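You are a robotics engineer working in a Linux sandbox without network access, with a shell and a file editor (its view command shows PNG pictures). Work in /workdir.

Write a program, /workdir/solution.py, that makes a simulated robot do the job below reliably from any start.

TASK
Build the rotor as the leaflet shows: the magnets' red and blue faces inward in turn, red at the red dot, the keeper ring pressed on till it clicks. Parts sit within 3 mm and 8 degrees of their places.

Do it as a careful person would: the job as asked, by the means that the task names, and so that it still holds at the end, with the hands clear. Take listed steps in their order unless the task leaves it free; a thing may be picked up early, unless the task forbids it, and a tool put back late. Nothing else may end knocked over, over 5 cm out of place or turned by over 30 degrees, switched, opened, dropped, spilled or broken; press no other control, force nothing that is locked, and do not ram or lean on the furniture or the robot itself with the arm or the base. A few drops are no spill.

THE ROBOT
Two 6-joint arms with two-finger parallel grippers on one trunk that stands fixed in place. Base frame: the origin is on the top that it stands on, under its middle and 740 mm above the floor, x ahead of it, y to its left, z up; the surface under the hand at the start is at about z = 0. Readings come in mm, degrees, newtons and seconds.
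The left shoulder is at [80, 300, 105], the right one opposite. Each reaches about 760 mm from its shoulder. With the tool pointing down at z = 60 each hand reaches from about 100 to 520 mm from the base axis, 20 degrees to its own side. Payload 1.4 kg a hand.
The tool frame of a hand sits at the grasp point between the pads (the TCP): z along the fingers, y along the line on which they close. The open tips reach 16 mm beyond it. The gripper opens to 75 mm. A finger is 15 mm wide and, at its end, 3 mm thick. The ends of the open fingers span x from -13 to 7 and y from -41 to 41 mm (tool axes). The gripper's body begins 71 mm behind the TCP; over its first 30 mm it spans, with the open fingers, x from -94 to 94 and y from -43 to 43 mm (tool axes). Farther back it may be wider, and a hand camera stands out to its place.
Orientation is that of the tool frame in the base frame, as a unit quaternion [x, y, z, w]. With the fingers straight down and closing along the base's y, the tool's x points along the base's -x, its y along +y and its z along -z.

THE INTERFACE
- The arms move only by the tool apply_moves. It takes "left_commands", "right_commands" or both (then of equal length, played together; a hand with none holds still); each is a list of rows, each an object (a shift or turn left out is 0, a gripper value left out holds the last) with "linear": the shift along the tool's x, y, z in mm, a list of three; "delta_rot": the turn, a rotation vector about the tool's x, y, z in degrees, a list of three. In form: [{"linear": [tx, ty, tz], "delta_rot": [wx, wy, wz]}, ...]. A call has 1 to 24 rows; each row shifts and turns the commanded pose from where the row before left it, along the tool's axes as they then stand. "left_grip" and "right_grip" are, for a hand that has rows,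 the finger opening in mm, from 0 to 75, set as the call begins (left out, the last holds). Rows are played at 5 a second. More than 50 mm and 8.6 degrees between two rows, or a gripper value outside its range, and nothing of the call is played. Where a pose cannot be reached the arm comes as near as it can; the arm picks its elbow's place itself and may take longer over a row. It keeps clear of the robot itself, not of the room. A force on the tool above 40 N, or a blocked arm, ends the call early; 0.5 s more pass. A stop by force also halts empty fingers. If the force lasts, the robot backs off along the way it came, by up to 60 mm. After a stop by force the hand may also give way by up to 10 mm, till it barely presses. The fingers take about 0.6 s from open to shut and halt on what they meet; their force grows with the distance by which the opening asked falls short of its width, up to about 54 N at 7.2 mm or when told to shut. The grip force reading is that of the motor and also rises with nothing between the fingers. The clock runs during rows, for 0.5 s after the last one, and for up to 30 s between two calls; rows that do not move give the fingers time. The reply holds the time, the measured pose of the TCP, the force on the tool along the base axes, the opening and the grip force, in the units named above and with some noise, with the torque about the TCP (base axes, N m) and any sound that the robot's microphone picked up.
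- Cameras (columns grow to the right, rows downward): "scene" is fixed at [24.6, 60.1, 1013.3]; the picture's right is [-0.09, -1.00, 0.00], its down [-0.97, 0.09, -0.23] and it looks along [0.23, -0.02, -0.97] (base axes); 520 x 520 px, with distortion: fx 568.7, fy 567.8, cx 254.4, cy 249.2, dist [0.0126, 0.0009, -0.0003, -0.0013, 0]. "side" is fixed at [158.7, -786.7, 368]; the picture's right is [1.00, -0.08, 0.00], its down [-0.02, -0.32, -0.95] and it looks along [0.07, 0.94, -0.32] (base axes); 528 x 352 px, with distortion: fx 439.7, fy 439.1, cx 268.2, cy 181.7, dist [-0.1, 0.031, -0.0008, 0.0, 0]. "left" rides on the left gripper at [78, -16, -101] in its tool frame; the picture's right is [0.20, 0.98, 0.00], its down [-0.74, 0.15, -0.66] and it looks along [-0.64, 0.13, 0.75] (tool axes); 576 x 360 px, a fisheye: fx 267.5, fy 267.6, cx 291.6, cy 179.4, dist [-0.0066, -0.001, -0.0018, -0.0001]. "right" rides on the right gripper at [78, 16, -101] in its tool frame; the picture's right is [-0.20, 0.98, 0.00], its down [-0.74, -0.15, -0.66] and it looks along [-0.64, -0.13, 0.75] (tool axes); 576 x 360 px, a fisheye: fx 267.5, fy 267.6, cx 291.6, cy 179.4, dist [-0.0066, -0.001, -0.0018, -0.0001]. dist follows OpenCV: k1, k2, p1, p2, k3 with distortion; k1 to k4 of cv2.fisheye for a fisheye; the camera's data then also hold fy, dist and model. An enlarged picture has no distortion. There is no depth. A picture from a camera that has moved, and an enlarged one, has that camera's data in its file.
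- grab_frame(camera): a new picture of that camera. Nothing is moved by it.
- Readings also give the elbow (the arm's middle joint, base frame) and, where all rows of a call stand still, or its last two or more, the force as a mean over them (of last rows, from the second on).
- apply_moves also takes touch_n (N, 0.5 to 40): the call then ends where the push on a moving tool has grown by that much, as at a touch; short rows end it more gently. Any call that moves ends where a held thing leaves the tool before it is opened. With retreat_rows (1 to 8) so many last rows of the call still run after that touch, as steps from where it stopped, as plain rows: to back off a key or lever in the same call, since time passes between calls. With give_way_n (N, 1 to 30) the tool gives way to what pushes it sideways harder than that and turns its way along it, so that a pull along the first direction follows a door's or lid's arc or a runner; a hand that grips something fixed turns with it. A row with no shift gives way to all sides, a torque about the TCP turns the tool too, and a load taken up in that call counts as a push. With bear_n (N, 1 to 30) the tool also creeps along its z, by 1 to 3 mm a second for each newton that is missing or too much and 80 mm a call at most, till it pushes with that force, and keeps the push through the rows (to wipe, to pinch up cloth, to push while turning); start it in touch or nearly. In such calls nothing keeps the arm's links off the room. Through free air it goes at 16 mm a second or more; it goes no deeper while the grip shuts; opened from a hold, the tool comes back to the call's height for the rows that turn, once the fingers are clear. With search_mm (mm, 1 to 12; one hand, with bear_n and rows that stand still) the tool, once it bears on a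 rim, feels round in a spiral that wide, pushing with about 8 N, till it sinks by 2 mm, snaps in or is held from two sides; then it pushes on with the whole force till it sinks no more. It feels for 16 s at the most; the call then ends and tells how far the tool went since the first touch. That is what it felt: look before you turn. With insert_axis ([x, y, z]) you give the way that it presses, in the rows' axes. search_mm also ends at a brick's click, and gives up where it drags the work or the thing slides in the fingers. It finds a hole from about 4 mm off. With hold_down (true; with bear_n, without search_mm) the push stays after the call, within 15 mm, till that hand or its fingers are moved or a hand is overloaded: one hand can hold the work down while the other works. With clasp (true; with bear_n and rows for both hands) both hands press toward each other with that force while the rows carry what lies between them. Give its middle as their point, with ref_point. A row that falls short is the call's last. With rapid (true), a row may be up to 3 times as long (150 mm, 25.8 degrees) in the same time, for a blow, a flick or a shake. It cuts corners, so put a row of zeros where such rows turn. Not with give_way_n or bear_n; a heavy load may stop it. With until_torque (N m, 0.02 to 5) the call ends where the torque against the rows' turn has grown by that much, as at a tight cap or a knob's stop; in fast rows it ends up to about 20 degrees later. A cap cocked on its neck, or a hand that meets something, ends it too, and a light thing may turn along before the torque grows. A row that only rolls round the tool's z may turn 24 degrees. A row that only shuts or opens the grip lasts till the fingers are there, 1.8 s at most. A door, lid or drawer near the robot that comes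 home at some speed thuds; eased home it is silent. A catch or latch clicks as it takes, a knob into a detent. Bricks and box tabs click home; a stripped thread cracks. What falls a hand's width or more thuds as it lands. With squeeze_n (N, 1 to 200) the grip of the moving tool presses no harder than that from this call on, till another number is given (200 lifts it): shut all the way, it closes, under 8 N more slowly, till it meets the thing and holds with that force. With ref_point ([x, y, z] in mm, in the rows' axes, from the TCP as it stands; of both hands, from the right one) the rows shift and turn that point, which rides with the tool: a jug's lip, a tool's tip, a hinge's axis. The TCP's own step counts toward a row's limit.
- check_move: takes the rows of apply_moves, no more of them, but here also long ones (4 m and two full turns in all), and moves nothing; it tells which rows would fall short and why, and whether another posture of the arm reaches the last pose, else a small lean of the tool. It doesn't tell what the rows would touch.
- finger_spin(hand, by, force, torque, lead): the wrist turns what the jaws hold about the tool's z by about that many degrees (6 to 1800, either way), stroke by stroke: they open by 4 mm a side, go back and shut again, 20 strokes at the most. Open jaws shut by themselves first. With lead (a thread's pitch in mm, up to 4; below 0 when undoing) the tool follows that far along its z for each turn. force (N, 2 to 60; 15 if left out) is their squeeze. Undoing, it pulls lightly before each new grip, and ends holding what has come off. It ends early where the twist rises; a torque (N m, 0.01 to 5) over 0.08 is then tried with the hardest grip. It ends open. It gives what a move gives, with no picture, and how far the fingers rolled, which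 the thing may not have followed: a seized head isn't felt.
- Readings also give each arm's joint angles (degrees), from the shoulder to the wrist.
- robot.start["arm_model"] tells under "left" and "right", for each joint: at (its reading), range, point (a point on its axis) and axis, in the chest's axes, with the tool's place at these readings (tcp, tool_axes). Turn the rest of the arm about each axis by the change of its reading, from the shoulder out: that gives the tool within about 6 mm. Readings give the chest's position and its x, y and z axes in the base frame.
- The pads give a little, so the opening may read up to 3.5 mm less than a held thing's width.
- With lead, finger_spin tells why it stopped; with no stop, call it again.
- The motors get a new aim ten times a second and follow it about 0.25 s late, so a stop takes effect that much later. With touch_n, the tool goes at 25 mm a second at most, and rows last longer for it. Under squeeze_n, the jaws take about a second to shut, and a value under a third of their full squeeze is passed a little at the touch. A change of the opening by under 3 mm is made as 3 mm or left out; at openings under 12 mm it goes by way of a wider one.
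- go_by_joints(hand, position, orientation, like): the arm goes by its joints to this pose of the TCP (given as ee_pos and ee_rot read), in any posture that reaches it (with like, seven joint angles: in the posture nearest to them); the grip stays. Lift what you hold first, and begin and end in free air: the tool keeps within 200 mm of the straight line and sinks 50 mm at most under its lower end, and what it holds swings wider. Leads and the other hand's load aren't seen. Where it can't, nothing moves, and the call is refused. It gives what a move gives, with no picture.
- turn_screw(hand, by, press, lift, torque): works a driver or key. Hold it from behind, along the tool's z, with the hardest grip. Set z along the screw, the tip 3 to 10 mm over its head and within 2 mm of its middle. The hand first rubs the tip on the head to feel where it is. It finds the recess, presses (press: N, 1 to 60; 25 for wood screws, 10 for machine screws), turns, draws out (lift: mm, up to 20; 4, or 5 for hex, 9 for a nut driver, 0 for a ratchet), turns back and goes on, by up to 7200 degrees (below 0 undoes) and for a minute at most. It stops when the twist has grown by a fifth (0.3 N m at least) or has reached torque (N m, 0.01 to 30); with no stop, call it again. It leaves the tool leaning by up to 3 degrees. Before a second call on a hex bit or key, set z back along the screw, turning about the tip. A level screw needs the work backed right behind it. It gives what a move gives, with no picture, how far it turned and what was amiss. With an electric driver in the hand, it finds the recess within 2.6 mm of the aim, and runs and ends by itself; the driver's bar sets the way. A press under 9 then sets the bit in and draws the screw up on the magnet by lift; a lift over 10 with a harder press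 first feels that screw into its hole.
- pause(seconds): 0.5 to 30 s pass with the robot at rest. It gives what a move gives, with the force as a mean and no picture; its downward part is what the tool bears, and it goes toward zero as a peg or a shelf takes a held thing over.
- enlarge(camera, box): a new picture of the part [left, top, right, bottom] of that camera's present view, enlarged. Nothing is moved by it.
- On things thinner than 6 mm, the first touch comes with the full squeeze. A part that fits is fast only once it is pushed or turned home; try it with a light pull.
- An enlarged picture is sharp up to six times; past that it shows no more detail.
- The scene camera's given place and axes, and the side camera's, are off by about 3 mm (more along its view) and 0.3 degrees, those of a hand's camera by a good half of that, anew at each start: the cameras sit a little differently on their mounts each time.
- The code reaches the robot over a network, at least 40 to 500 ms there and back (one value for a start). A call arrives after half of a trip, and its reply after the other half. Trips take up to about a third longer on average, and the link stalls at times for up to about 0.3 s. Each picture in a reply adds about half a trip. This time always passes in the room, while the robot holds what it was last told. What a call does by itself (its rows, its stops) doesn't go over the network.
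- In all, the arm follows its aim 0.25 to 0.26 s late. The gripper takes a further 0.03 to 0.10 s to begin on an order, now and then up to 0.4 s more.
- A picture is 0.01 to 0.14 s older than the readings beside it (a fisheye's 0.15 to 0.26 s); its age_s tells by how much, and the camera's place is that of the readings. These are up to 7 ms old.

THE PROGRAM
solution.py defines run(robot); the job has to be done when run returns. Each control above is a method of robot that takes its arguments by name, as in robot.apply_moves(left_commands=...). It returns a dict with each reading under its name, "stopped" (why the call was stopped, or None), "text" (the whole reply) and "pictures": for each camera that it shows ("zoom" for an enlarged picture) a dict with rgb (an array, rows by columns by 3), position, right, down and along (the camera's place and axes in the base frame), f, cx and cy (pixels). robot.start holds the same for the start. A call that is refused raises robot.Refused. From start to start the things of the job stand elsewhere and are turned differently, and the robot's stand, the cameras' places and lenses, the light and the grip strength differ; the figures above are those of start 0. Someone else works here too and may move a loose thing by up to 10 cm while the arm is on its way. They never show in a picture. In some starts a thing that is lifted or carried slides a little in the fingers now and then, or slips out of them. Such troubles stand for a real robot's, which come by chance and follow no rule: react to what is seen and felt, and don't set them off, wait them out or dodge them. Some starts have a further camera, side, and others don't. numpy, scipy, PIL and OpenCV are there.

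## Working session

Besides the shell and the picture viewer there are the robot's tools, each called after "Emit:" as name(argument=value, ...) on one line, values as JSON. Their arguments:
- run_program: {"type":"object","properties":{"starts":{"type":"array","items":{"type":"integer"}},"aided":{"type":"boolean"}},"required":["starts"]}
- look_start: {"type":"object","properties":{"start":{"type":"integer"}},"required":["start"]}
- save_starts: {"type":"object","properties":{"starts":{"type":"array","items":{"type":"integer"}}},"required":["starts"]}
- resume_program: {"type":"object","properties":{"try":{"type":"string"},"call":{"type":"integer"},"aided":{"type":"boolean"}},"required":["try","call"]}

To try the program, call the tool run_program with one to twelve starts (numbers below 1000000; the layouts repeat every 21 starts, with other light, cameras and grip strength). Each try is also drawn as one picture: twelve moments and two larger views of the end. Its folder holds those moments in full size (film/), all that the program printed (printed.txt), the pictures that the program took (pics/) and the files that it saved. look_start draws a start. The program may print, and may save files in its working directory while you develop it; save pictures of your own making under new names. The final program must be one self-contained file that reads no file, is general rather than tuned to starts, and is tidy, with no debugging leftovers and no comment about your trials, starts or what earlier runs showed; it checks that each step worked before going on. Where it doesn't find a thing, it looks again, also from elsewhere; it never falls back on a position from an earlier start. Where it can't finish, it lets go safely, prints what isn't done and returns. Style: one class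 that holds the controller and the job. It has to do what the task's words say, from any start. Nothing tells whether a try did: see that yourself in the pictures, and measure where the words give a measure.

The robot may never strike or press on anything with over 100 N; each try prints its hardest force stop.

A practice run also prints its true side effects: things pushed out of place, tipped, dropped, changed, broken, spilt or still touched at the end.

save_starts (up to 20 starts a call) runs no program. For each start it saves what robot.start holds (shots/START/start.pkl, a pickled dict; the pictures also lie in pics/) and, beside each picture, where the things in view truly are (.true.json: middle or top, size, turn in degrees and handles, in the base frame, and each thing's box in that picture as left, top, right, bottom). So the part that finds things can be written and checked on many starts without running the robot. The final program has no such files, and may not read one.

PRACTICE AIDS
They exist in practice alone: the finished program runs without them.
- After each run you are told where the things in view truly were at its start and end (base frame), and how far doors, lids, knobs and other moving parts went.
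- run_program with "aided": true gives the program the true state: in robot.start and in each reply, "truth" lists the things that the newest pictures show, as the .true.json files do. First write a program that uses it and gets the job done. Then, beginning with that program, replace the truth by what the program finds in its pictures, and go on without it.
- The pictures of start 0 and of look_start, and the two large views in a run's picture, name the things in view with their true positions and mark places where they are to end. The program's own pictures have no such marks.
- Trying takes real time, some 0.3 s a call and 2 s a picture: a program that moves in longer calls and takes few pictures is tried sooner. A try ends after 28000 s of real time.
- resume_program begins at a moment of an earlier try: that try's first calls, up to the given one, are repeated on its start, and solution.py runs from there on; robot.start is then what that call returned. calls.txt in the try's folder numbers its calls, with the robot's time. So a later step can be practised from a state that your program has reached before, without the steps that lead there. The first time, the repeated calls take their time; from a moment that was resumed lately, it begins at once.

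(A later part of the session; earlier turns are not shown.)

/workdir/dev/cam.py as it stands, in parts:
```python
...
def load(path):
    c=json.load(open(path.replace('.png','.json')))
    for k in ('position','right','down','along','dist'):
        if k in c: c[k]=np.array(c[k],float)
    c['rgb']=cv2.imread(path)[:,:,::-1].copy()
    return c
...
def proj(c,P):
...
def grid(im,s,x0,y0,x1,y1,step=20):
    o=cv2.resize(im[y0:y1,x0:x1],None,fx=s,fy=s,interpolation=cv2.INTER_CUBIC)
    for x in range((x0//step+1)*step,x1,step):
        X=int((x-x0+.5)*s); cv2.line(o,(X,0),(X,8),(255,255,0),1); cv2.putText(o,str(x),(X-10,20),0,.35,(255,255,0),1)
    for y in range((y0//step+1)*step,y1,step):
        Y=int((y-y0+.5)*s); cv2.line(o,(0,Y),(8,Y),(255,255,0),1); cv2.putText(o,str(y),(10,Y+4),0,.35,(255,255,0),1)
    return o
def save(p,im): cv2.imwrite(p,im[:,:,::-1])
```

View /workdir/dev/m.png

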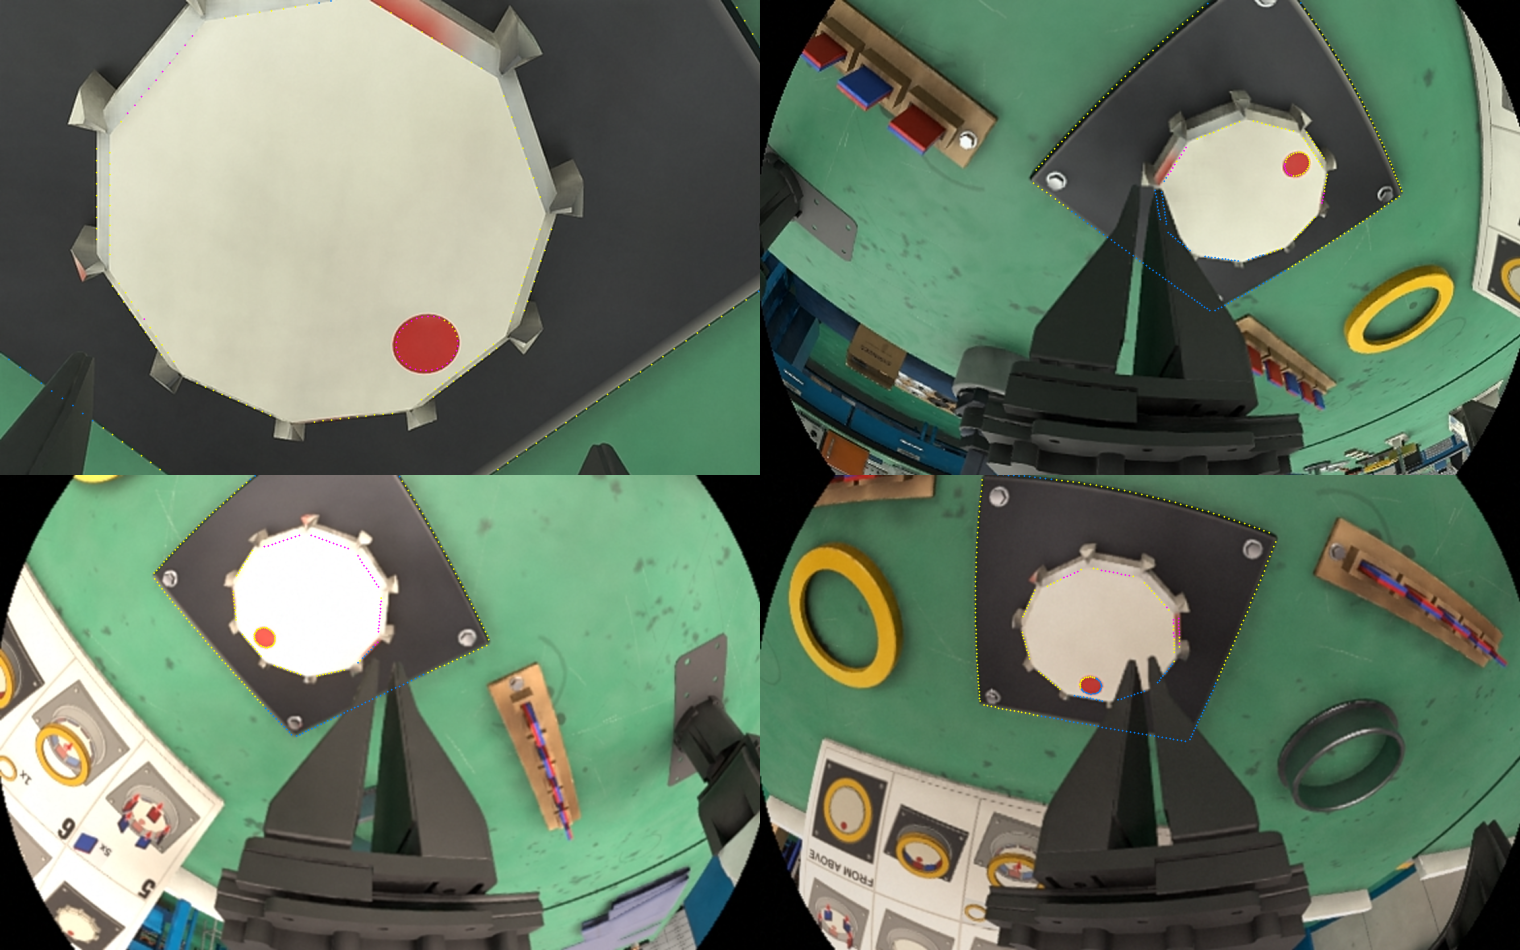

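```bash
cd /workdir; python3 - <<'E'
import sys; sys.path.insert(0,'dev')
from cam import *
c=load('runs/003_start0/pics/005_zoom.png')
def o(c,z,cx,cy,hx,hy,res):
    X,Y=np.meshgrid(cx-np.arange(-hx,hx,res),cy-np.arange(-hy,hy,res),indexing='ij')
    uv=proj(c,np.c_[X.ravel(),Y.ravel(),np.full(X.size,z)]).astype(np.float32).reshape(*X.shape,2)
    return cv2.remap(c['rgb'],uv[...,0],uv[...,1],cv2.INTER_CUBIC)
a=np.vstack([o(c,z,235,-195,30,120,.2) for z in (5,15)])
c=load('runs/004_start10/pics/012_zoom.png'); print(c['position'],c['f'],c['cx'],c['cy'])
b=grid(c['rgb'],2,160,50,400,350)
save('dev/m.png',np.hstack([a,b]))
E
```

```text
[ 215.2 -796.8  410.2] 2604.8 150.9 -520.1
```

View /workdir/dev/m.png

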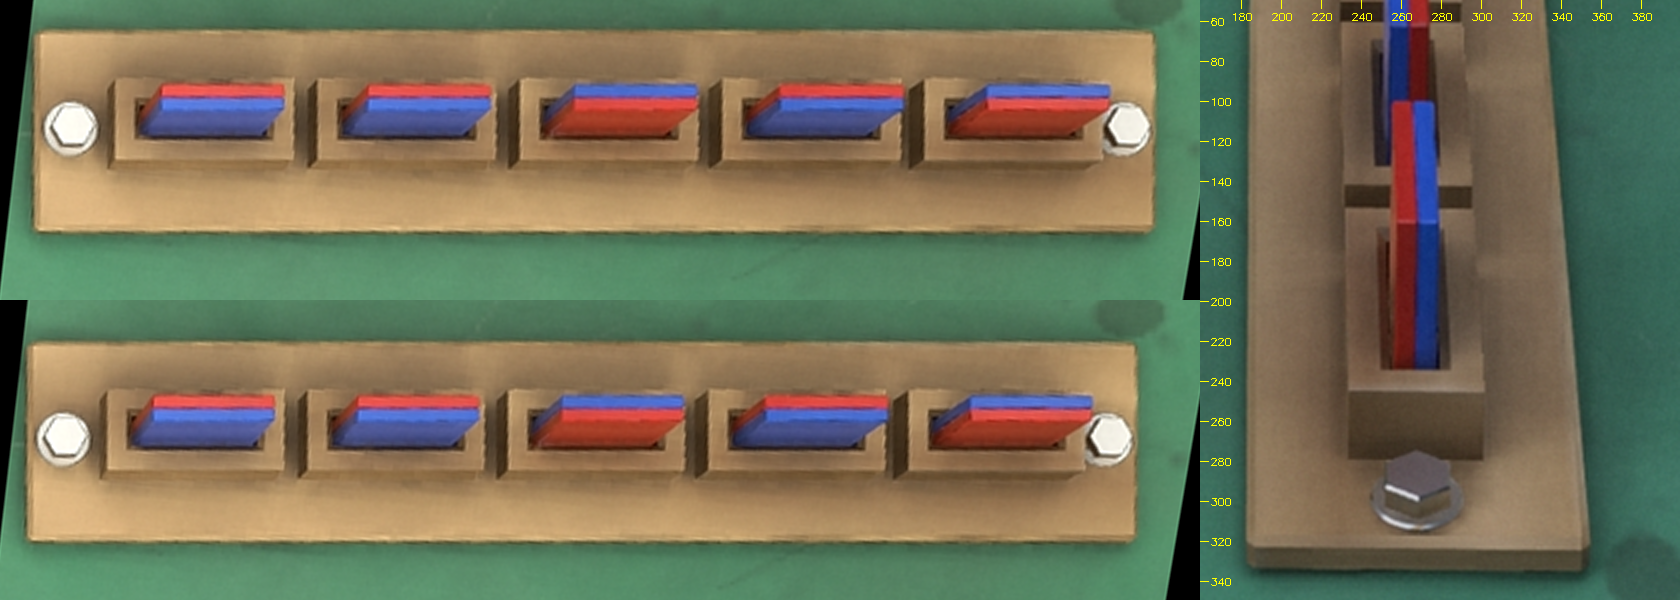

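```bash
cd /workdir; cat > dev/p1_head.py <<'E'
"""Builds the ten-pole rotor: steel ring on the jig, ten magnets in turn, keeper pressed on.

The arms' readings are off by millimetres and degrees, so every grasp and every
insertion is steered by the hand's camera: the edges of the known parts are fitted
in its picture, which gives the hand's true pose beside them.
Lengths are in mm and angles in degrees.
"""
from types import SimpleNamespace

import cv2
import numpy as np
from scipy.ndimage import gaussian_filter1d
from scipy.spatial.transform import Rotation
import pickle, time  #DBG

HANDS = ('left', 'right')
SIDE = {'left': 1, 'right': -1}
JOINTS = [0, 1, 3, 4, 5, 6]
FRICTION = np.array([0.3, 0.9, 0.45, 0.55, 0.55, 0.45])  # how far each joint trails its aim
UP = np.array([0.0, 0.0, 1.0])
TIP = np.array([-3.0, 0.0, 16.0])  # middle of the fingertips in the tool frame

# The parts. Radii of the ten-sided hub are measured to its flats.
PLATE_HALF, PLATE_TOP = 80.0, 8.0
HUB_TOP, HUB_TOP_R, HUB_SHOULDER, HUB_R = 24.0, 41.0, 20.5, 44.2
DOT_AT, DOT_R = 31.3, 6.5
RING_IN, RING_OUT, RING_FLANGE, RING_HEIGHT, FLANGE_HEIGHT = 51.5, 56.5, 63.0, 30.0, 3.0
RING_TOP = PLATE_TOP + RING_HEIGHT
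KEEPER_IN, KEEPER_OUT, KEEPER_HEIGHT = 45.0, 61.0, 12.0
RACK_HALF, RACK_THICK, SLOTS, SLOT_Z = (20.0, 112.0), 3.5, (-80, -40, 0, 40, 80), 20.0
MAGNET_HALF = np.array([2.5, 12.0, 15.0])  # its x points out of the red face
POCKET_R, POLES = 47.4, 10

# Colour changes met on crossing an edge outward, and the colour classes of pixels.
TO_DARK = np.full(3, -1 / 3)
TO_GREEN = np.array([-1.0, 1.0, 0.0])
OFF_BLUE = np.array([0.0, 1.0, -1.0])
OFF_YELLOW = np.array([-0.6, 0.0, 0.6])
BLUE_TO_RED = np.array([0.7, 0.0, -0.7])
GREEN, WHITE, RED, BLUE, WOOD, YELLOW = np.eye(6)


class Unfinished(Exception):
    """A step failed for good."""


def rot(vector):
    return Rotation.from_rotvec(vector, degrees=True).as_matrix()


def rotvec(matrix):
    return Rotation.from_matrix(matrix).as_rotvec(degrees=True)


def turn(yaw):
    return rot(UP * yaw)


def down(yaw):
    """Tool axes with the fingers down, closing along the heading yaw + 90."""
    return turn(yaw) @ np.diag([-1.0, 1.0, -1.0])


def heading(vector):
    return np.degrees(np.arctan2(vector[1], vector[0]))


def wrap(angle):
    return (angle + 180) % 360 - 180


def frame(p, R):
    T = np.eye(4)
    T[:3, :3], T[:3, 3] = R, p
    return T


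def carry(T, points):
    return np.asarray(points) @ T[:3, :3].T + T[:3, 3]


inv, norm = np.linalg.inv, np.linalg.norm


E
cat > dev/p2_vision.py <<'E'
    # ------------------------------------------------------------------ pictures

    @staticmethod
    def camera_frame(picture):
        axes = np.array([picture['right'], picture['down'], picture['along']]).T
        return frame(picture['position'], Rotation.from_matrix(axes).as_matrix())

    @staticmethod
    def project(lens, points):
        """Pixels of points given in the camera's frame."""
        x, y, z = np.moveaxis(points, -1, 0)
        if lens.get('model') == 'fisheye':
            r = np.hypot(x, y) + 1e-9
            angle = np.arctan2(r, z)
            scale = angle * np.polyval([*lens['dist'][::-1], 1], angle ** 2) / r
            a, b = x * scale, y * scale
        else:
            a, b = np.clip([x, y] / np.maximum(z, 1e-3), -4, 4)
            if lens.get('dist') is not None:
                k1, k2, p1, p2, k3 = lens['dist']
                r2 = a * a + b * b
                scale = np.polyval([k3, k2, k1, 1], r2)
                a, b = (a * scale + 2 * p1 * a * b + p2 * (r2 + 2 * a * a),
                        b * scale + 2 * p2 * a * b + p1 * (r2 + 2 * b * b))
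        return np.stack([lens['cx'] + lens['f'] * a, lens['cy'] + lens.get('fy', lens['f']) * b], -1)

    @staticmethod
    def sample(image, pixels):
        """The image at the given pixels; zero outside it."""
        flat = pixels.reshape(-1, 2).astype(np.float32)
        grid = np.pad(flat, ((0, 1024 - len(flat) % 1024), (0, 0))).reshape(-1, 1024, 2)
        values = cv2.remap(image, grid, None, cv2.INTER_LINEAR).reshape((-1,) + image.shape[2:])
        return values[:len(flat)].reshape(pixels.shape[:-1] + image.shape[2:])

    def make_view(self, picture, pose):
        """A picture with its camera's pose, its colour classes (-1 to 1) and a mask of usable pixels."""
        rgb = np.asarray(picture['rgb'], np.float32)
        r, g, b = np.moveaxis(cv2.GaussianBlur(rgb, (0, 0), 0.7), -1, 0)
        level = (r + g + b) / 3 + 10
        low, high = np.minimum(np.minimum(r, g), b), np.maximum(np.maximum(r, g), b)
        classes = np.dstack([
            ((g - r) / level - 0.2) / 0.1,
            np.minimum((low - 110) / 30, (0.3 - (high - low) / level) / 0.1),
            ((r - np.maximum(g, b)) / level - 0.6) / 0.2,
            ((b - np.maximum(g, r)) / level - 0.35) / 0.15,
            np.min([((r - g) / level - 0.05) / 0.05, ((r - b) / level - 0.22) / 0.08,
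                    (1.2 - (r - b) / level) / 0.15], axis=0),
            np.minimum(((g - b) / level - 0.55) / 0.15, (r - 0.95 * g) / level / 0.05)])
        clear = np.zeros(rgb.shape[:2], np.float32)
        clear[4:-4, 4:-4] = 1
        return SimpleNamespace(lens=picture, rgb=rgb, classes=np.clip(classes, -1, 1), clear=clear, pose=pose)

    def pixels(self, view, points):
        return self.project(view.lens, carry(inv(view.pose), points))

    def cover(self, view, points):
        """Masks out the convex body with these corners."""
        outline = cv2.convexHull(np.round(self.pixels(view, points)).astype(np.int32))
        cv2.fillConvexPoly(view.clear, outline, 0)

    def match(self, view, template, around, reach, yaws=(0,), step=2.0):
        """Slides a colour template over the table. Gives the best score and that frame."""
        points, weights = template
        n = int(reach / step)
        pad = int(np.hypot(*points[:, :2].T).max() / step) + 2
        axis = np.arange(-n - pad, n + pad + 1) * step
        layers = {}
        for z in np.unique(points[:, 2]):
            grid = np.stack(np.meshgrid(around[0] + axis, around[1] + axis, [z], indexing='ij'), -1)[:, :, 0]
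            uv = self.pixels(view, grid)
            clear = self.sample(view.clear, uv)
            layers[z] = clear, [clear * self.sample(c.copy(), uv) for c in np.moveaxis(view.classes, -1, 0)]
        best = (-np.inf, None)
        for yaw in yaws:
            total, seen = np.zeros((2, 2 * n + 1, 2 * n + 1), np.float32)
            cells = np.round(points @ turn(yaw).T / step).astype(int) + pad
            for (i, j, _), z, weight in zip(cells, points[:, 2], weights):
                window = np.s_[i:i + 2 * n + 1, j:j + 2 * n + 1]
                for k in np.flatnonzero(weight):
                    total += np.float32(weight[k]) * layers[z][1][k][window]
                seen += np.float32(abs(weight).sum()) * layers[z][0][window]
            score = total / np.maximum(seen, 0.55 * abs(weights).sum())
            i, j = np.unravel_index(score.argmax(), score.shape)
            if score[i, j] > best[0]:
                best = (score[i, j], frame([around[0] + (i - n) * step, around[1] + (j - n) * step, 0], turn(yaw)))
        return best

    def find_edges(self, view, local, edges, reach):
        """Seeks each model edge across itself, within reach pixels. local: the model in the camera's frame."""
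        uv, along, out = (self.project(view.lens, carry(local, edges[:, :3] + 0.3 * shift))
                          for shift in (0, edges[:, 3:6], edges[:, 6:9]))
        along = (along - uv) / (norm(along - uv, axis=1, keepdims=True) + 1e-9)
        across = along[:, ::-1] * [-1, 1]
        across *= np.where(np.sum(across * (out - uv), 1) < 0, -1, 1)[:, None]
        steps = np.arange(-reach - 2, reach + 2.1, 0.5)
        scan = uv[:, None] + across[:, None] * steps[:, None]
        profile = np.mean([self.sample(view.rgb, scan + k * along[:, None]) for k in (-1, 0, 1)], axis=0)
        slope = 2 * gaussian_filter1d(np.einsum('nsc,nc->ns', profile, edges[:, 9:]), 1.6, order=1, mode='nearest')
        before, here, after, steps = slope[:, :-2], slope[:, 1:-1], slope[:, 2:], steps[1:-1]
        peak = (here >= before) & (here > after) & (here > 3) & (abs(steps) <= reach)
        peak &= self.sample(view.clear, scan[:, 1:-1]) > 0.5
        best = np.where(peak, here * np.exp(-(steps / reach) ** 2), 0).argmax(1)
        at = np.arange(len(uv)), best
        fine = 0.25 * (before[at] - after[at]) / np.minimum(before[at] - 2 * here[at] + after[at], -1e-6)
        seen = self.sample(view.clear, uv) > 0.5
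        return uv + across * (steps[best] + fine)[:, None], across, seen, seen & peak[at]

    def fit(self, view, model, place, sigma, reach, start=None, pivot=None):
        """Fits a part's edges. place is its expected frame, sigma how far it may be from that along
        and about its own axes (turning about pivot), reach how far the search begins (mm).
        Gives its frame as the view sees it and the share of its visible edges that were found."""
        pivot = frame(np.zeros(3) if pivot is None else carry(inv(place), pivot), np.eye(3))
        base, back, sigma = inv(view.pose) @ place @ pivot, inv(pivot), np.asarray(sigma, float)

        def local(x):
            return base @ frame(x[:3], rot(x[3:])) @ back

        def misses(x):
            return np.sum((self.project(view.lens, carry(local(x), points)) - found) * across, 1)

        first = back @ inv(place) @ (place if start is None else start) @ pivot
        x = np.r_[first[:3, 3], rotvec(first[:3, :3])]
        widest = reach * view.lens['f'] / norm(local(x)[:3, 3])
        for scan in np.geomspace(max(widest, 3), 2, 7):
            edges = model(inv(local(x))[:3, 3])
            found, across, seen, hit = self.find_edges(view, local(x), edges, scan)
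            points, found, across = edges[hit, :3], found[hit], across[hit]
            spread = max(0.6, scan / 3.5)
            for _ in range(3):
                miss = misses(x)
                J = np.array([misses(x + 1e-3 * d) - miss for d in np.eye(6)]).T * 1e3
                weight = 1 / ((1 + (miss / spread) ** 2) * 4 * spread) ** 2
                x -= np.linalg.solve(J.T @ (J * weight[:, None]) + np.diag(sigma ** -2),
                                     J.T @ (weight * miss) + x / sigma ** 2)
        quality = np.sum(abs(misses(x)) < 1.2) / max(seen.sum(), 0.25 * len(edges))
        self.dbg_fit(view, local(x), edges, seen, hit, misses(x), x, quality)  #DBG
        return view.pose @ local(x), quality

    # ------------------------------------------------------------------ models of the parts

    @staticmethod
    def circle(radius, z, count):
        angles = np.linspace(0, 2 * np.pi, count, endpoint=False)
        return np.c_[radius * np.cos(angles), radius * np.sin(angles), np.full(count, z)]

    @staticmethod
    def line_edge(middle, half, out, colour, step=2.0):
        """Edge rows (point, tangent, outward, colour change) from middle - half to middle + half."""
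        half = np.asarray(half, float)
        spots = np.linspace(-1, 1, max(2, int(2 * norm(half) / step) + 1))[:, None]
        return np.c_[middle + spots * half, np.tile(np.r_[half / norm(half), out, colour], (len(spots), 1))]

    def round_edge(self, radius, z, sense, colour, step=2.5):
        """Edge rows of a circle whose outward is away from its axis (sense 1) or toward it (-1)."""
        points = self.circle(radius, z, int(2 * np.pi * radius / step))
        radial = points * [1, 1, 0] / radius
        return np.c_[points, np.cross(UP, radial), sense * radial, np.tile(colour, (len(points), 1))]

    def slab_edges(self, half, top, eye, colour):
        """The outline of a slab on the table."""
        edges = []
        for k in range(4):
            out, along = turn(90 * k).T[:2]
            middle = out * half[k % 2] + UP * (0 if eye @ out > half[k % 2] else top)
            edges.append(self.line_edge(middle, along * (half[1 - k % 2] - 3), out, colour, 3.0))
        return np.vstack(edges)

    @staticmethod
    def radius_at(points, eye, z):
        """How far from the axis the sight lines to these points pass the height z."""
        share = (z - points[:, 2]) / (eye[2] - points[:, 2])
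        return norm((points + (eye - points) * share[:, None])[:, :2], axis=1)

    def jig_edges(self, eye):
        hub = [self.round_edge(DOT_R, HUB_TOP, 1, 0.7 * TO_GREEN, 1.2) + np.r_[DOT_AT, np.zeros(11)]]
        for k in range(POLES):
            out, along = turn(36 * k).T[:2]
            top, shoulder = out * HUB_TOP_R + UP * HUB_TOP, out * HUB_R + UP * HUB_SHOULDER
            chamfer = np.cross(shoulder - eye, top - eye) @ along / norm(top - eye)
            if not 0 < chamfer < 1.8:
                hub.append(self.line_edge(top, along * 10, out, TO_DARK))
            if chamfer > 0 and eye @ out < HUB_R - 5 and k not in self.filled:
                hub.append(self.line_edge(shoulder, along * 9, out, TO_DARK))
        hub, plate = np.vstack(hub), self.slab_edges((PLATE_HALF, PLATE_HALF), PLATE_TOP - 1, eye, TO_GREEN)
        if self.ring_on:
            hub = hub[self.radius_at(hub[:, :3], eye, RING_TOP + 3) < (43 if self.filled else 50)]
            plate = plate[self.radius_at(plate[:, :3], eye, RING_TOP + 3) > KEEPER_OUT + 1]
        return np.vstack([hub, plate])

    def magnet_edges(self, eye):
        """The outline of a magnet and the line where its two colours meet."""
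        edges = []
        for a in range(3):
            b, c = (a + 1) % 3, (a + 2) % 3
            for sb, sc in ((1, 1), (1, -1), (-1, 1), (-1, -1)):
                faces = [sb * np.eye(3)[b], sc * np.eye(3)[c]]
                corner = sum(faces) * MAGNET_HALF
                shown = [(eye - corner) @ face > 0 for face in faces]
                if shown[0] == shown[1]:
                    continue
                out = np.cross(np.eye(3)[a], corner - eye)
                out *= np.sign(out @ corner) / norm(out)
                if a == 0:
                    edges += [self.line_edge(corner + [x, 0, 0], [0.6, 0, 0], out, colour, 0.4)
                              for x, colour in ((1.3, TO_GREEN), (-1.3, OFF_BLUE))]
                else:
                    edges.append(self.line_edge(corner, np.eye(3)[a] * (MAGNET_HALF[a] - 1.5), out,
                                                TO_GREEN if corner[0] > 0 else OFF_BLUE))
        for a, b in ((1, 2), (2, 1)):
            if abs(eye[a]) > MAGNET_HALF[a]:
                edges.append(self.line_edge(np.eye(3)[a] * np.sign(eye[a]) * MAGNET_HALF[a],
                                            np.eye(3)[b] * (MAGNET_HALF[b] - 1.5), [1, 0, 0], BLUE_TO_RED))
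        return np.vstack(edges)

    def placed_edges(self, model, place, eye):
        """A model's edges when it stands at the frame place."""
        edges, R = model(carry(inv(place), eye)), place[:3, :3]
        return np.c_[carry(place, edges[:, :3]), edges[:, 3:6] @ R.T, edges[:, 6:9] @ R.T, edges[:, 9:]]

    def rack_edges(self, rack, eye):
        edges = [self.slab_edges(RACK_HALF, RACK_THICK, eye, TO_GREEN)]
        for slot, red in rack.magnets.items():
            magnet = self.placed_edges(self.magnet_edges, self.slot_frame(slot, red), eye)
            edges.append(magnet[magnet[:, 2] > SLOT_Z + 6])
        return np.vstack(edges)

    @staticmethod
    def slot_frame(slot, red):
        """A magnet's frame in its rack; red is the sign of the rack's x that its red face looks to."""
        return frame([0, slot, SLOT_Z], turn(0 if red > 0 else 180))

    def ring_edges(self, eye):
        """The steel ring: the edges where grey steel meets the table or its mirror image."""
        rim_in = self.round_edge(RING_IN + 0.4, RING_HEIGHT, -1, TO_GREEN)
        rim_out = self.round_edge(RING_OUT - 0.2, RING_HEIGHT, 1, TO_GREEN)
        flange = self.round_edge(RING_FLANGE, FLANGE_HEIGHT / 2, 1, TO_GREEN)
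        rim_out = rim_out[self.radius_at(rim_out[:, :3], eye, FLANGE_HEIGHT) > RING_FLANGE + 1]
        flange = flange[self.radius_at(flange[:, :3], eye, RING_HEIGHT) > RING_OUT + 1.5]
        return np.vstack([rim_in, rim_out, flange])

    def keeper_edges(self, eye):
        """The keeper's outline, outside and in."""
        edges = []
        for radius, sense, low in ((KEEPER_OUT, 1, 0.0), (KEEPER_IN, -1, KEEPER_HEIGHT - 4)):
            edge = self.round_edge(radius, KEEPER_HEIGHT, sense, OFF_YELLOW)
            edge[np.sum((eye - edge[:, :3]) * edge[:, 6:9], 1) > 0, 2] = low
            edges.append(edge)
        return np.vstack(edges)

    def template(self, name):
        """Points of a part and of its surround, each with the colour classes expected there."""
        ring = self.circle
        if name == 'jig':
            square = ring(1, 0, 40) / abs(ring(1, 0, 40)).max(1, keepdims=True)
            parts = [(ring(28, HUB_TOP, 20), WHITE), (ring(37, HUB_TOP, 40), WHITE),
                     (ring(3.5, HUB_TOP, 16) + [DOT_AT, 0, 0], RED), (ring(66, PLATE_TOP, 40), -(GREEN + WHITE) / 2),
                     (square * 75 + UP * PLATE_TOP, -GREEN), (square * 86, GREEN)]
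        elif name == 'rack':
            def row(x):
                return np.c_[np.full(28, x), np.linspace(-108, 108, 28), np.full(28, 2.0)]
            end = np.c_[np.linspace(-16, 16, 12), np.zeros(12), np.full(12, 2.0)]
            parts = [(row(x), WOOD - GREEN) for x in (-17, -13, 13, 17)] + [(row(x), GREEN) for x in (-24, 24)]
            parts += [(end + [0, y, 0], 2 * GREEN) for y in (-121, -116, 116, 121)]
            parts += [(end + [0, y, 0], WOOD - GREEN) for y in (-109, 109)]
        elif name == 'ring':
            parts = [(ring(54, RING_HEIGHT, 72), -2 * GREEN), (ring(60, FLANGE_HEIGHT, 48), -GREEN),
                     (ring(22, 0, 24), GREEN), (ring(45, RING_HEIGHT, 36), GREEN), (ring(72, FLANGE_HEIGHT, 48), GREEN),
                     (ring(54, FLANGE_HEIGHT, 24), -YELLOW)]
        else:
            parts = [(ring(r, KEEPER_HEIGHT, 48), YELLOW) for r in (48, 53, 58)]
            parts += [(ring(r, KEEPER_HEIGHT / 2, 48), -YELLOW) for r in (38, 68)]
        return (np.vstack([points for points, _ in parts]),
                np.vstack([np.tile(weight, (len(points), 1)) for points, weight in parts]))

E
cat > dev/t_scene.py <<'E'
import pickle,json,time,sys
src=open('dev/p1_head.py').read()+'class B:\n'+open('dev/p2_vision.py').read()
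exec(src); B.dbg_fit=lambda *a:None
np.set_printoptions(suppress=True,precision=1,linewidth=170)
b=B(); b.filled=set(); b.ring_on=False
for i in range(20):
    st=pickle.load(open(f'shots/{i}/start.pkl','rb')); T=json.load(open(f'shots/{i}/pics/000_scene.true.json'))['things']; t=time.time()
    p=st['pictures']['scene']; v=b.make_view(p,b.camera_frame(p)); ms=np.array([x['centre'] for x in T if 'magnet' in x['name']])
    s,J=b.match(v,b.template('jig'),(350,0),300,range(0,360,10),3)
    J2,q=b.fit(v,b.jig_edges,J,[5,5,.1,.01,.01,5],6)
    o='%2d jig %.2f %.2f %s %.1f'%(i,s,q,J2[:2,3]-[0,ms[:,1].mean()],heading(J2[:,0]))
    for sg,m in ((1,ms[:5]),(-1,ms[5:])):
        s,F=b.match(v,b.template('rack'),J2[:2,3]+[-50,sg*230],160,range(-12,13,3))
        o+=' | rack %.2f %s %d'%(s,F[:2,3]-m.mean(0)[:2],heading(F[:,0]))
    for n in ('ring','keeper'):
        s,F=b.match(v,b.template(n),(350,0),520)
        o+=' | %s %.2f %s'%(n,s,F[:2,3]-[x['centre'][:2] for x in T if x['name'].startswith(n if n=='keeper' else 'steel')][0])
    print(o,'%.1fs'%(time.time()-t),'side' in st['pictures'])
E
python3 dev/t_scene.py
```

```text
 0 jig 0.93 0.84 [326.    1.8] 0.0 | rack 0.61 [5.  0.8] 0 | rack 0.96 [5.  0.8] 0 | ring 0.90 [5. 1.] | keeper 0.99 [5. 2.] 1.0s True
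 1 jig 0.92 0.87 [326.9   4.3] -0.4 | rack 0.66 [7.9 3.3] 0 | rack 0.85 [5.9 3.3] 0 | ring 0.86 [9. 4.] | keeper 0.83 [4. 4.] 0.9s True
 2 jig 0.91 0.86 [325.5   1.5] -0.0 | rack 0.90 [4.5 2.5] 0 | rack 0.92 [4.5 0.5] 0 | ring 0.84 [4. 1.] | keeper 0.93 [3. 3.] 0.9s True
 3 jig 0.86 0.90 [322.1   0.3] 0.1 | rack 0.90 [ 1.1 -0.7] 0 | rack 0.84 [ 3.1 -0.7] 0 | ring 0.85 [ 1. -1.] | keeper 0.44 [-2. -1.] 0.9s True
 4 jig 0.89 0.86 [320.8   1.3] -0.3 | rack 0.92 [1.8 0.3] 0 | rack 0.66 [-0.2  2.3] 0 | ring 0.95 [1. 1.] | keeper 0.76 [-3.  3.] 1.0s True
 5 jig 0.94 0.87 [318.9   9.4] 0.1 | rack 0.60 [-2.1  8.4] 0 | rack 0.90 [-0.1 10.4] 0 | ring 0.94 [-1.  9.] | keeper 0.87 [-3. 11.] 1.0s True
 6 jig 0.95 0.84 [316.3   5.2] -0.2 | rack 0.97 [-2.7  4.2] 0 | rack 0.96 [-4.7  6.2] 0 | ring 0.88 [-4.  4.] | keeper 0.80 [-7.  6.] 1.0s True
 7 jig 0.87 0.82 [330.4  -1.7] 0.2 | rack 0.84 [ 7.4 -0.7] 0 | rack 0.82 [ 9.4 -4.7] 0 | ring 0.89 [9. 0.] | keeper 0.56 [ 9. -3.] 1.2s True
 8 jig 0.84 0.89 [318.9   6.3] 0.2 | rack 0.82 [-2.1  7.3] 0 | rack 0.84 [-0.1  5.3] 0 | ring 0.92 [-2.  7.] | keeper 0.74 [-2.  9.] 1.2s True
 9 jig 0.92 0.82 [326.3  -1.6] -0.3 | rack 0.62 [ 5.3 -0.6] 0 | rack 0.86 [ 3.3 -2.6] 0 | ring 0.94 [6. 0.] | keeper 0.80 [ 3. -3.] 1.3s True
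10 jig 0.85 0.86 [327.6  -0.5] -0.3 | rack 0.59 [ 8.6 -1.5] 0 | rack 0.79 [6.6 0.5] 0 | ring 0.91 [ 9. -1.] | keeper 0.64 [4. 0.] 1.2s True
11 jig 0.81 0.85 [321.    3.1] -0.1 | rack 0.86 [0.  4.1] 0 | rack 0.84 [0.  2.1] 0 | ring 0.90 [1. 3.] | keeper 0.78 [-3.  2.] 1.2s True
12 jig 0.90 0.85 [321.3   5.9] 0.3 | rack 0.68 [0.3 4.9] 0 | rack 0.89 [2.3 4.9] 0 | ring 0.71 [  -1. -502.] | keeper 0.37 [4. 5.] 1.0s True
13 jig 0.93 0.86 [321.6   2.8] -0.1 | rack 0.62 [2.6 1.8] 0 | rack 0.92 [2.6 3.8] 0 | ring 0.76 [0. 0.] | keeper 0.97 [-2.  4.] 1.1s True
14 jig 0.70 0.86 [318.3   0.2] 0.1 | rack 0.87 [-2.7  1.2] 0 | rack 0.76 [-2.7 -0.8] 0 | ring 0.81 [-3.  1.] | keeper 0.10 [-7. -2.] 1.1s True
15 jig 0.89 0.82 [328.7  -1.7] -0.1 | rack 0.74 [ 7.7 -2.7] 0 | rack 0.93 [ 7.7 -2.7] 0 | ring 0.93 [9. 0.] | keeper 0.59 [ 5. -2.] 0.9s True
16 jig 0.78 0.86 [325.4  11.2] 0.1 | rack 0.81 [ 4.4 12.2] 0 | rack 0.82 [ 4.4 10.2] 0 | ring 0.71 [ -25. -499.] | keeper 0.80 [ 2. 10.] 0.9s True
17 jig 0.91 0.83 [313.5   6.1] 0.2 | rack 0.81 [-7.5  7.1] 0 | rack 0.84 [-5.5  5.1] 0 | ring 0.94 [-6.  7.] | keeper 0.74 [-6.  8.] 1.1s True
18 jig 0.95 0.86 [332.3  -0.2] 0.2 | rack 0.92 [11.3 -1.2] 0 | rack 0.92 [13.3 -1.2] 0 | ring 0.84 [11.  0.] | keeper 0.72 [9. 0.] 1.4s True
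19 jig 0.93 0.87 [324.7   6.5] 0.1 | rack 0.90 [3.7 7.5] 0 | rack 0.92 [3.7 5.5] 0 | ring 0.95 [5. 9.] | keeper 0.96 [5. 6.] 1.0s True
```

```bash
cd /workdir; cat > dev/t_col.py <<'E'
import pickle,json,time,sys
src=open('dev/p1_head.py').read()+'class B:\n'+open('dev/p2_vision.py').read()
exec(src); B.dbg_fit=lambda *a:None
np.set_printoptions(suppress=True,precision=2,linewidth=170)
b=B(); b.filled=set(); b.ring_on=False
S={}
for i in range(20):
    st=pickle.load(open(f'shots/{i}/start.pkl','rb'))
    p=st['pictures']['scene']; v=b.make_view(p,b.camera_frame(p))
    s,J=b.match(v,b.template('jig'),(350,0),300,range(0,360,10),3); J,q=b.fit(v,b.jig_edges,J,[5,5,.1,.01,.01,5],6)
    s,K=b.match(v,b.template('keeper'),(350,-200),220)
    s,F=b.match(v,b.template('rack'),J[:2,3]+[-50,-230],160)
    med=lambda T,P:np.median(b.sample(v.rgb,b.pixels(v,carry(T,P))),0)
    for k,c in dict(keeper=med(K,b.circle(53,12,50)),wood=med(F,b.template('rack')[0][:112]),green=med(J,b.circle(120,0,50)),white=med(J,b.circle(20,24,20)),plate=med(J,b.circle(68,8,20)),dot=med(J,b.circle(2,24,8)+[31.3,0,0])).items(): S.setdefault(k,[]).append(c)
    for h in HANDS:
        im=st['pictures'][h]['rgb'].astype(float)[20:150,100:480].reshape(-1,3); S.setdefault('handgreen',[]).append(np.median(im[im[:,1]>im[:,0]+10],0))
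    im=st['pictures']['right']['rgb'].astype(float)[0:120,100:560].reshape(-1,3); m=im[(im[:,0]>im[:,2]+60)&(im[:,1]>im[:,2]+35)&(im[:,0]>im[:,1]-10)]
    if len(m)>1500: S.setdefault('handyellow',[]).append(np.median(m,0))
for k,c in S.items():
    c=np.array(c); L=c.mean(1)+10; r,g,bl=c.T
    f=lambda x:'%5.2f %5.2f %5.2f'%(x.min(),np.median(x),x.max())
    print('%-10s'%k,len(c),'L',f(L),'| r-g',f((r-g)/L),'| g-b',f((g-bl)/L),'| r-b',f((r-bl)/L))
E
python3 dev/t_col.py
```

```text
keeper     20 L 159.33 181.94 213.44 | r-g  0.08  0.25  0.36 | g-b  0.43  0.68  0.86 | r-b  0.51  0.91  1.12
wood       20 L 125.52 146.27 174.43 | r-g  0.09  0.20  0.28 | g-b  0.15  0.23  0.27 | r-b  0.26  0.43  0.54
green      20 L 112.49 134.66 158.10 | r-g -0.49 -0.40 -0.33 | g-b  0.14  0.26  0.31 | r-b -0.28 -0.14 -0.05
white      20 L 227.73 253.04 264.54 | r-g -0.06  0.00  0.09 | g-b -0.01  0.04  0.11 | r-b -0.07  0.04  0.20
plate      20 L 73.19 94.86 129.80 | r-g -0.06  0.02  0.09 | g-b -0.11  0.00  0.03 | r-b -0.15  0.03  0.11
dot        20 L 121.29 146.87 177.90 | r-g  0.56  0.90  1.08 | g-b -0.03  0.06  0.10 | r-b  0.61  0.95  1.18
handgreen  40 L 86.67 130.33 163.00 | r-g -0.50 -0.43 -0.35 | g-b  0.17  0.27  0.31 | r-b -0.28 -0.16 -0.08
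handyellow 20 L 124.67 185.67 226.33 | r-g  0.01  0.25  0.33 | g-b  0.49  0.67  0.80 | r-b  0.50  0.93  1.11
```

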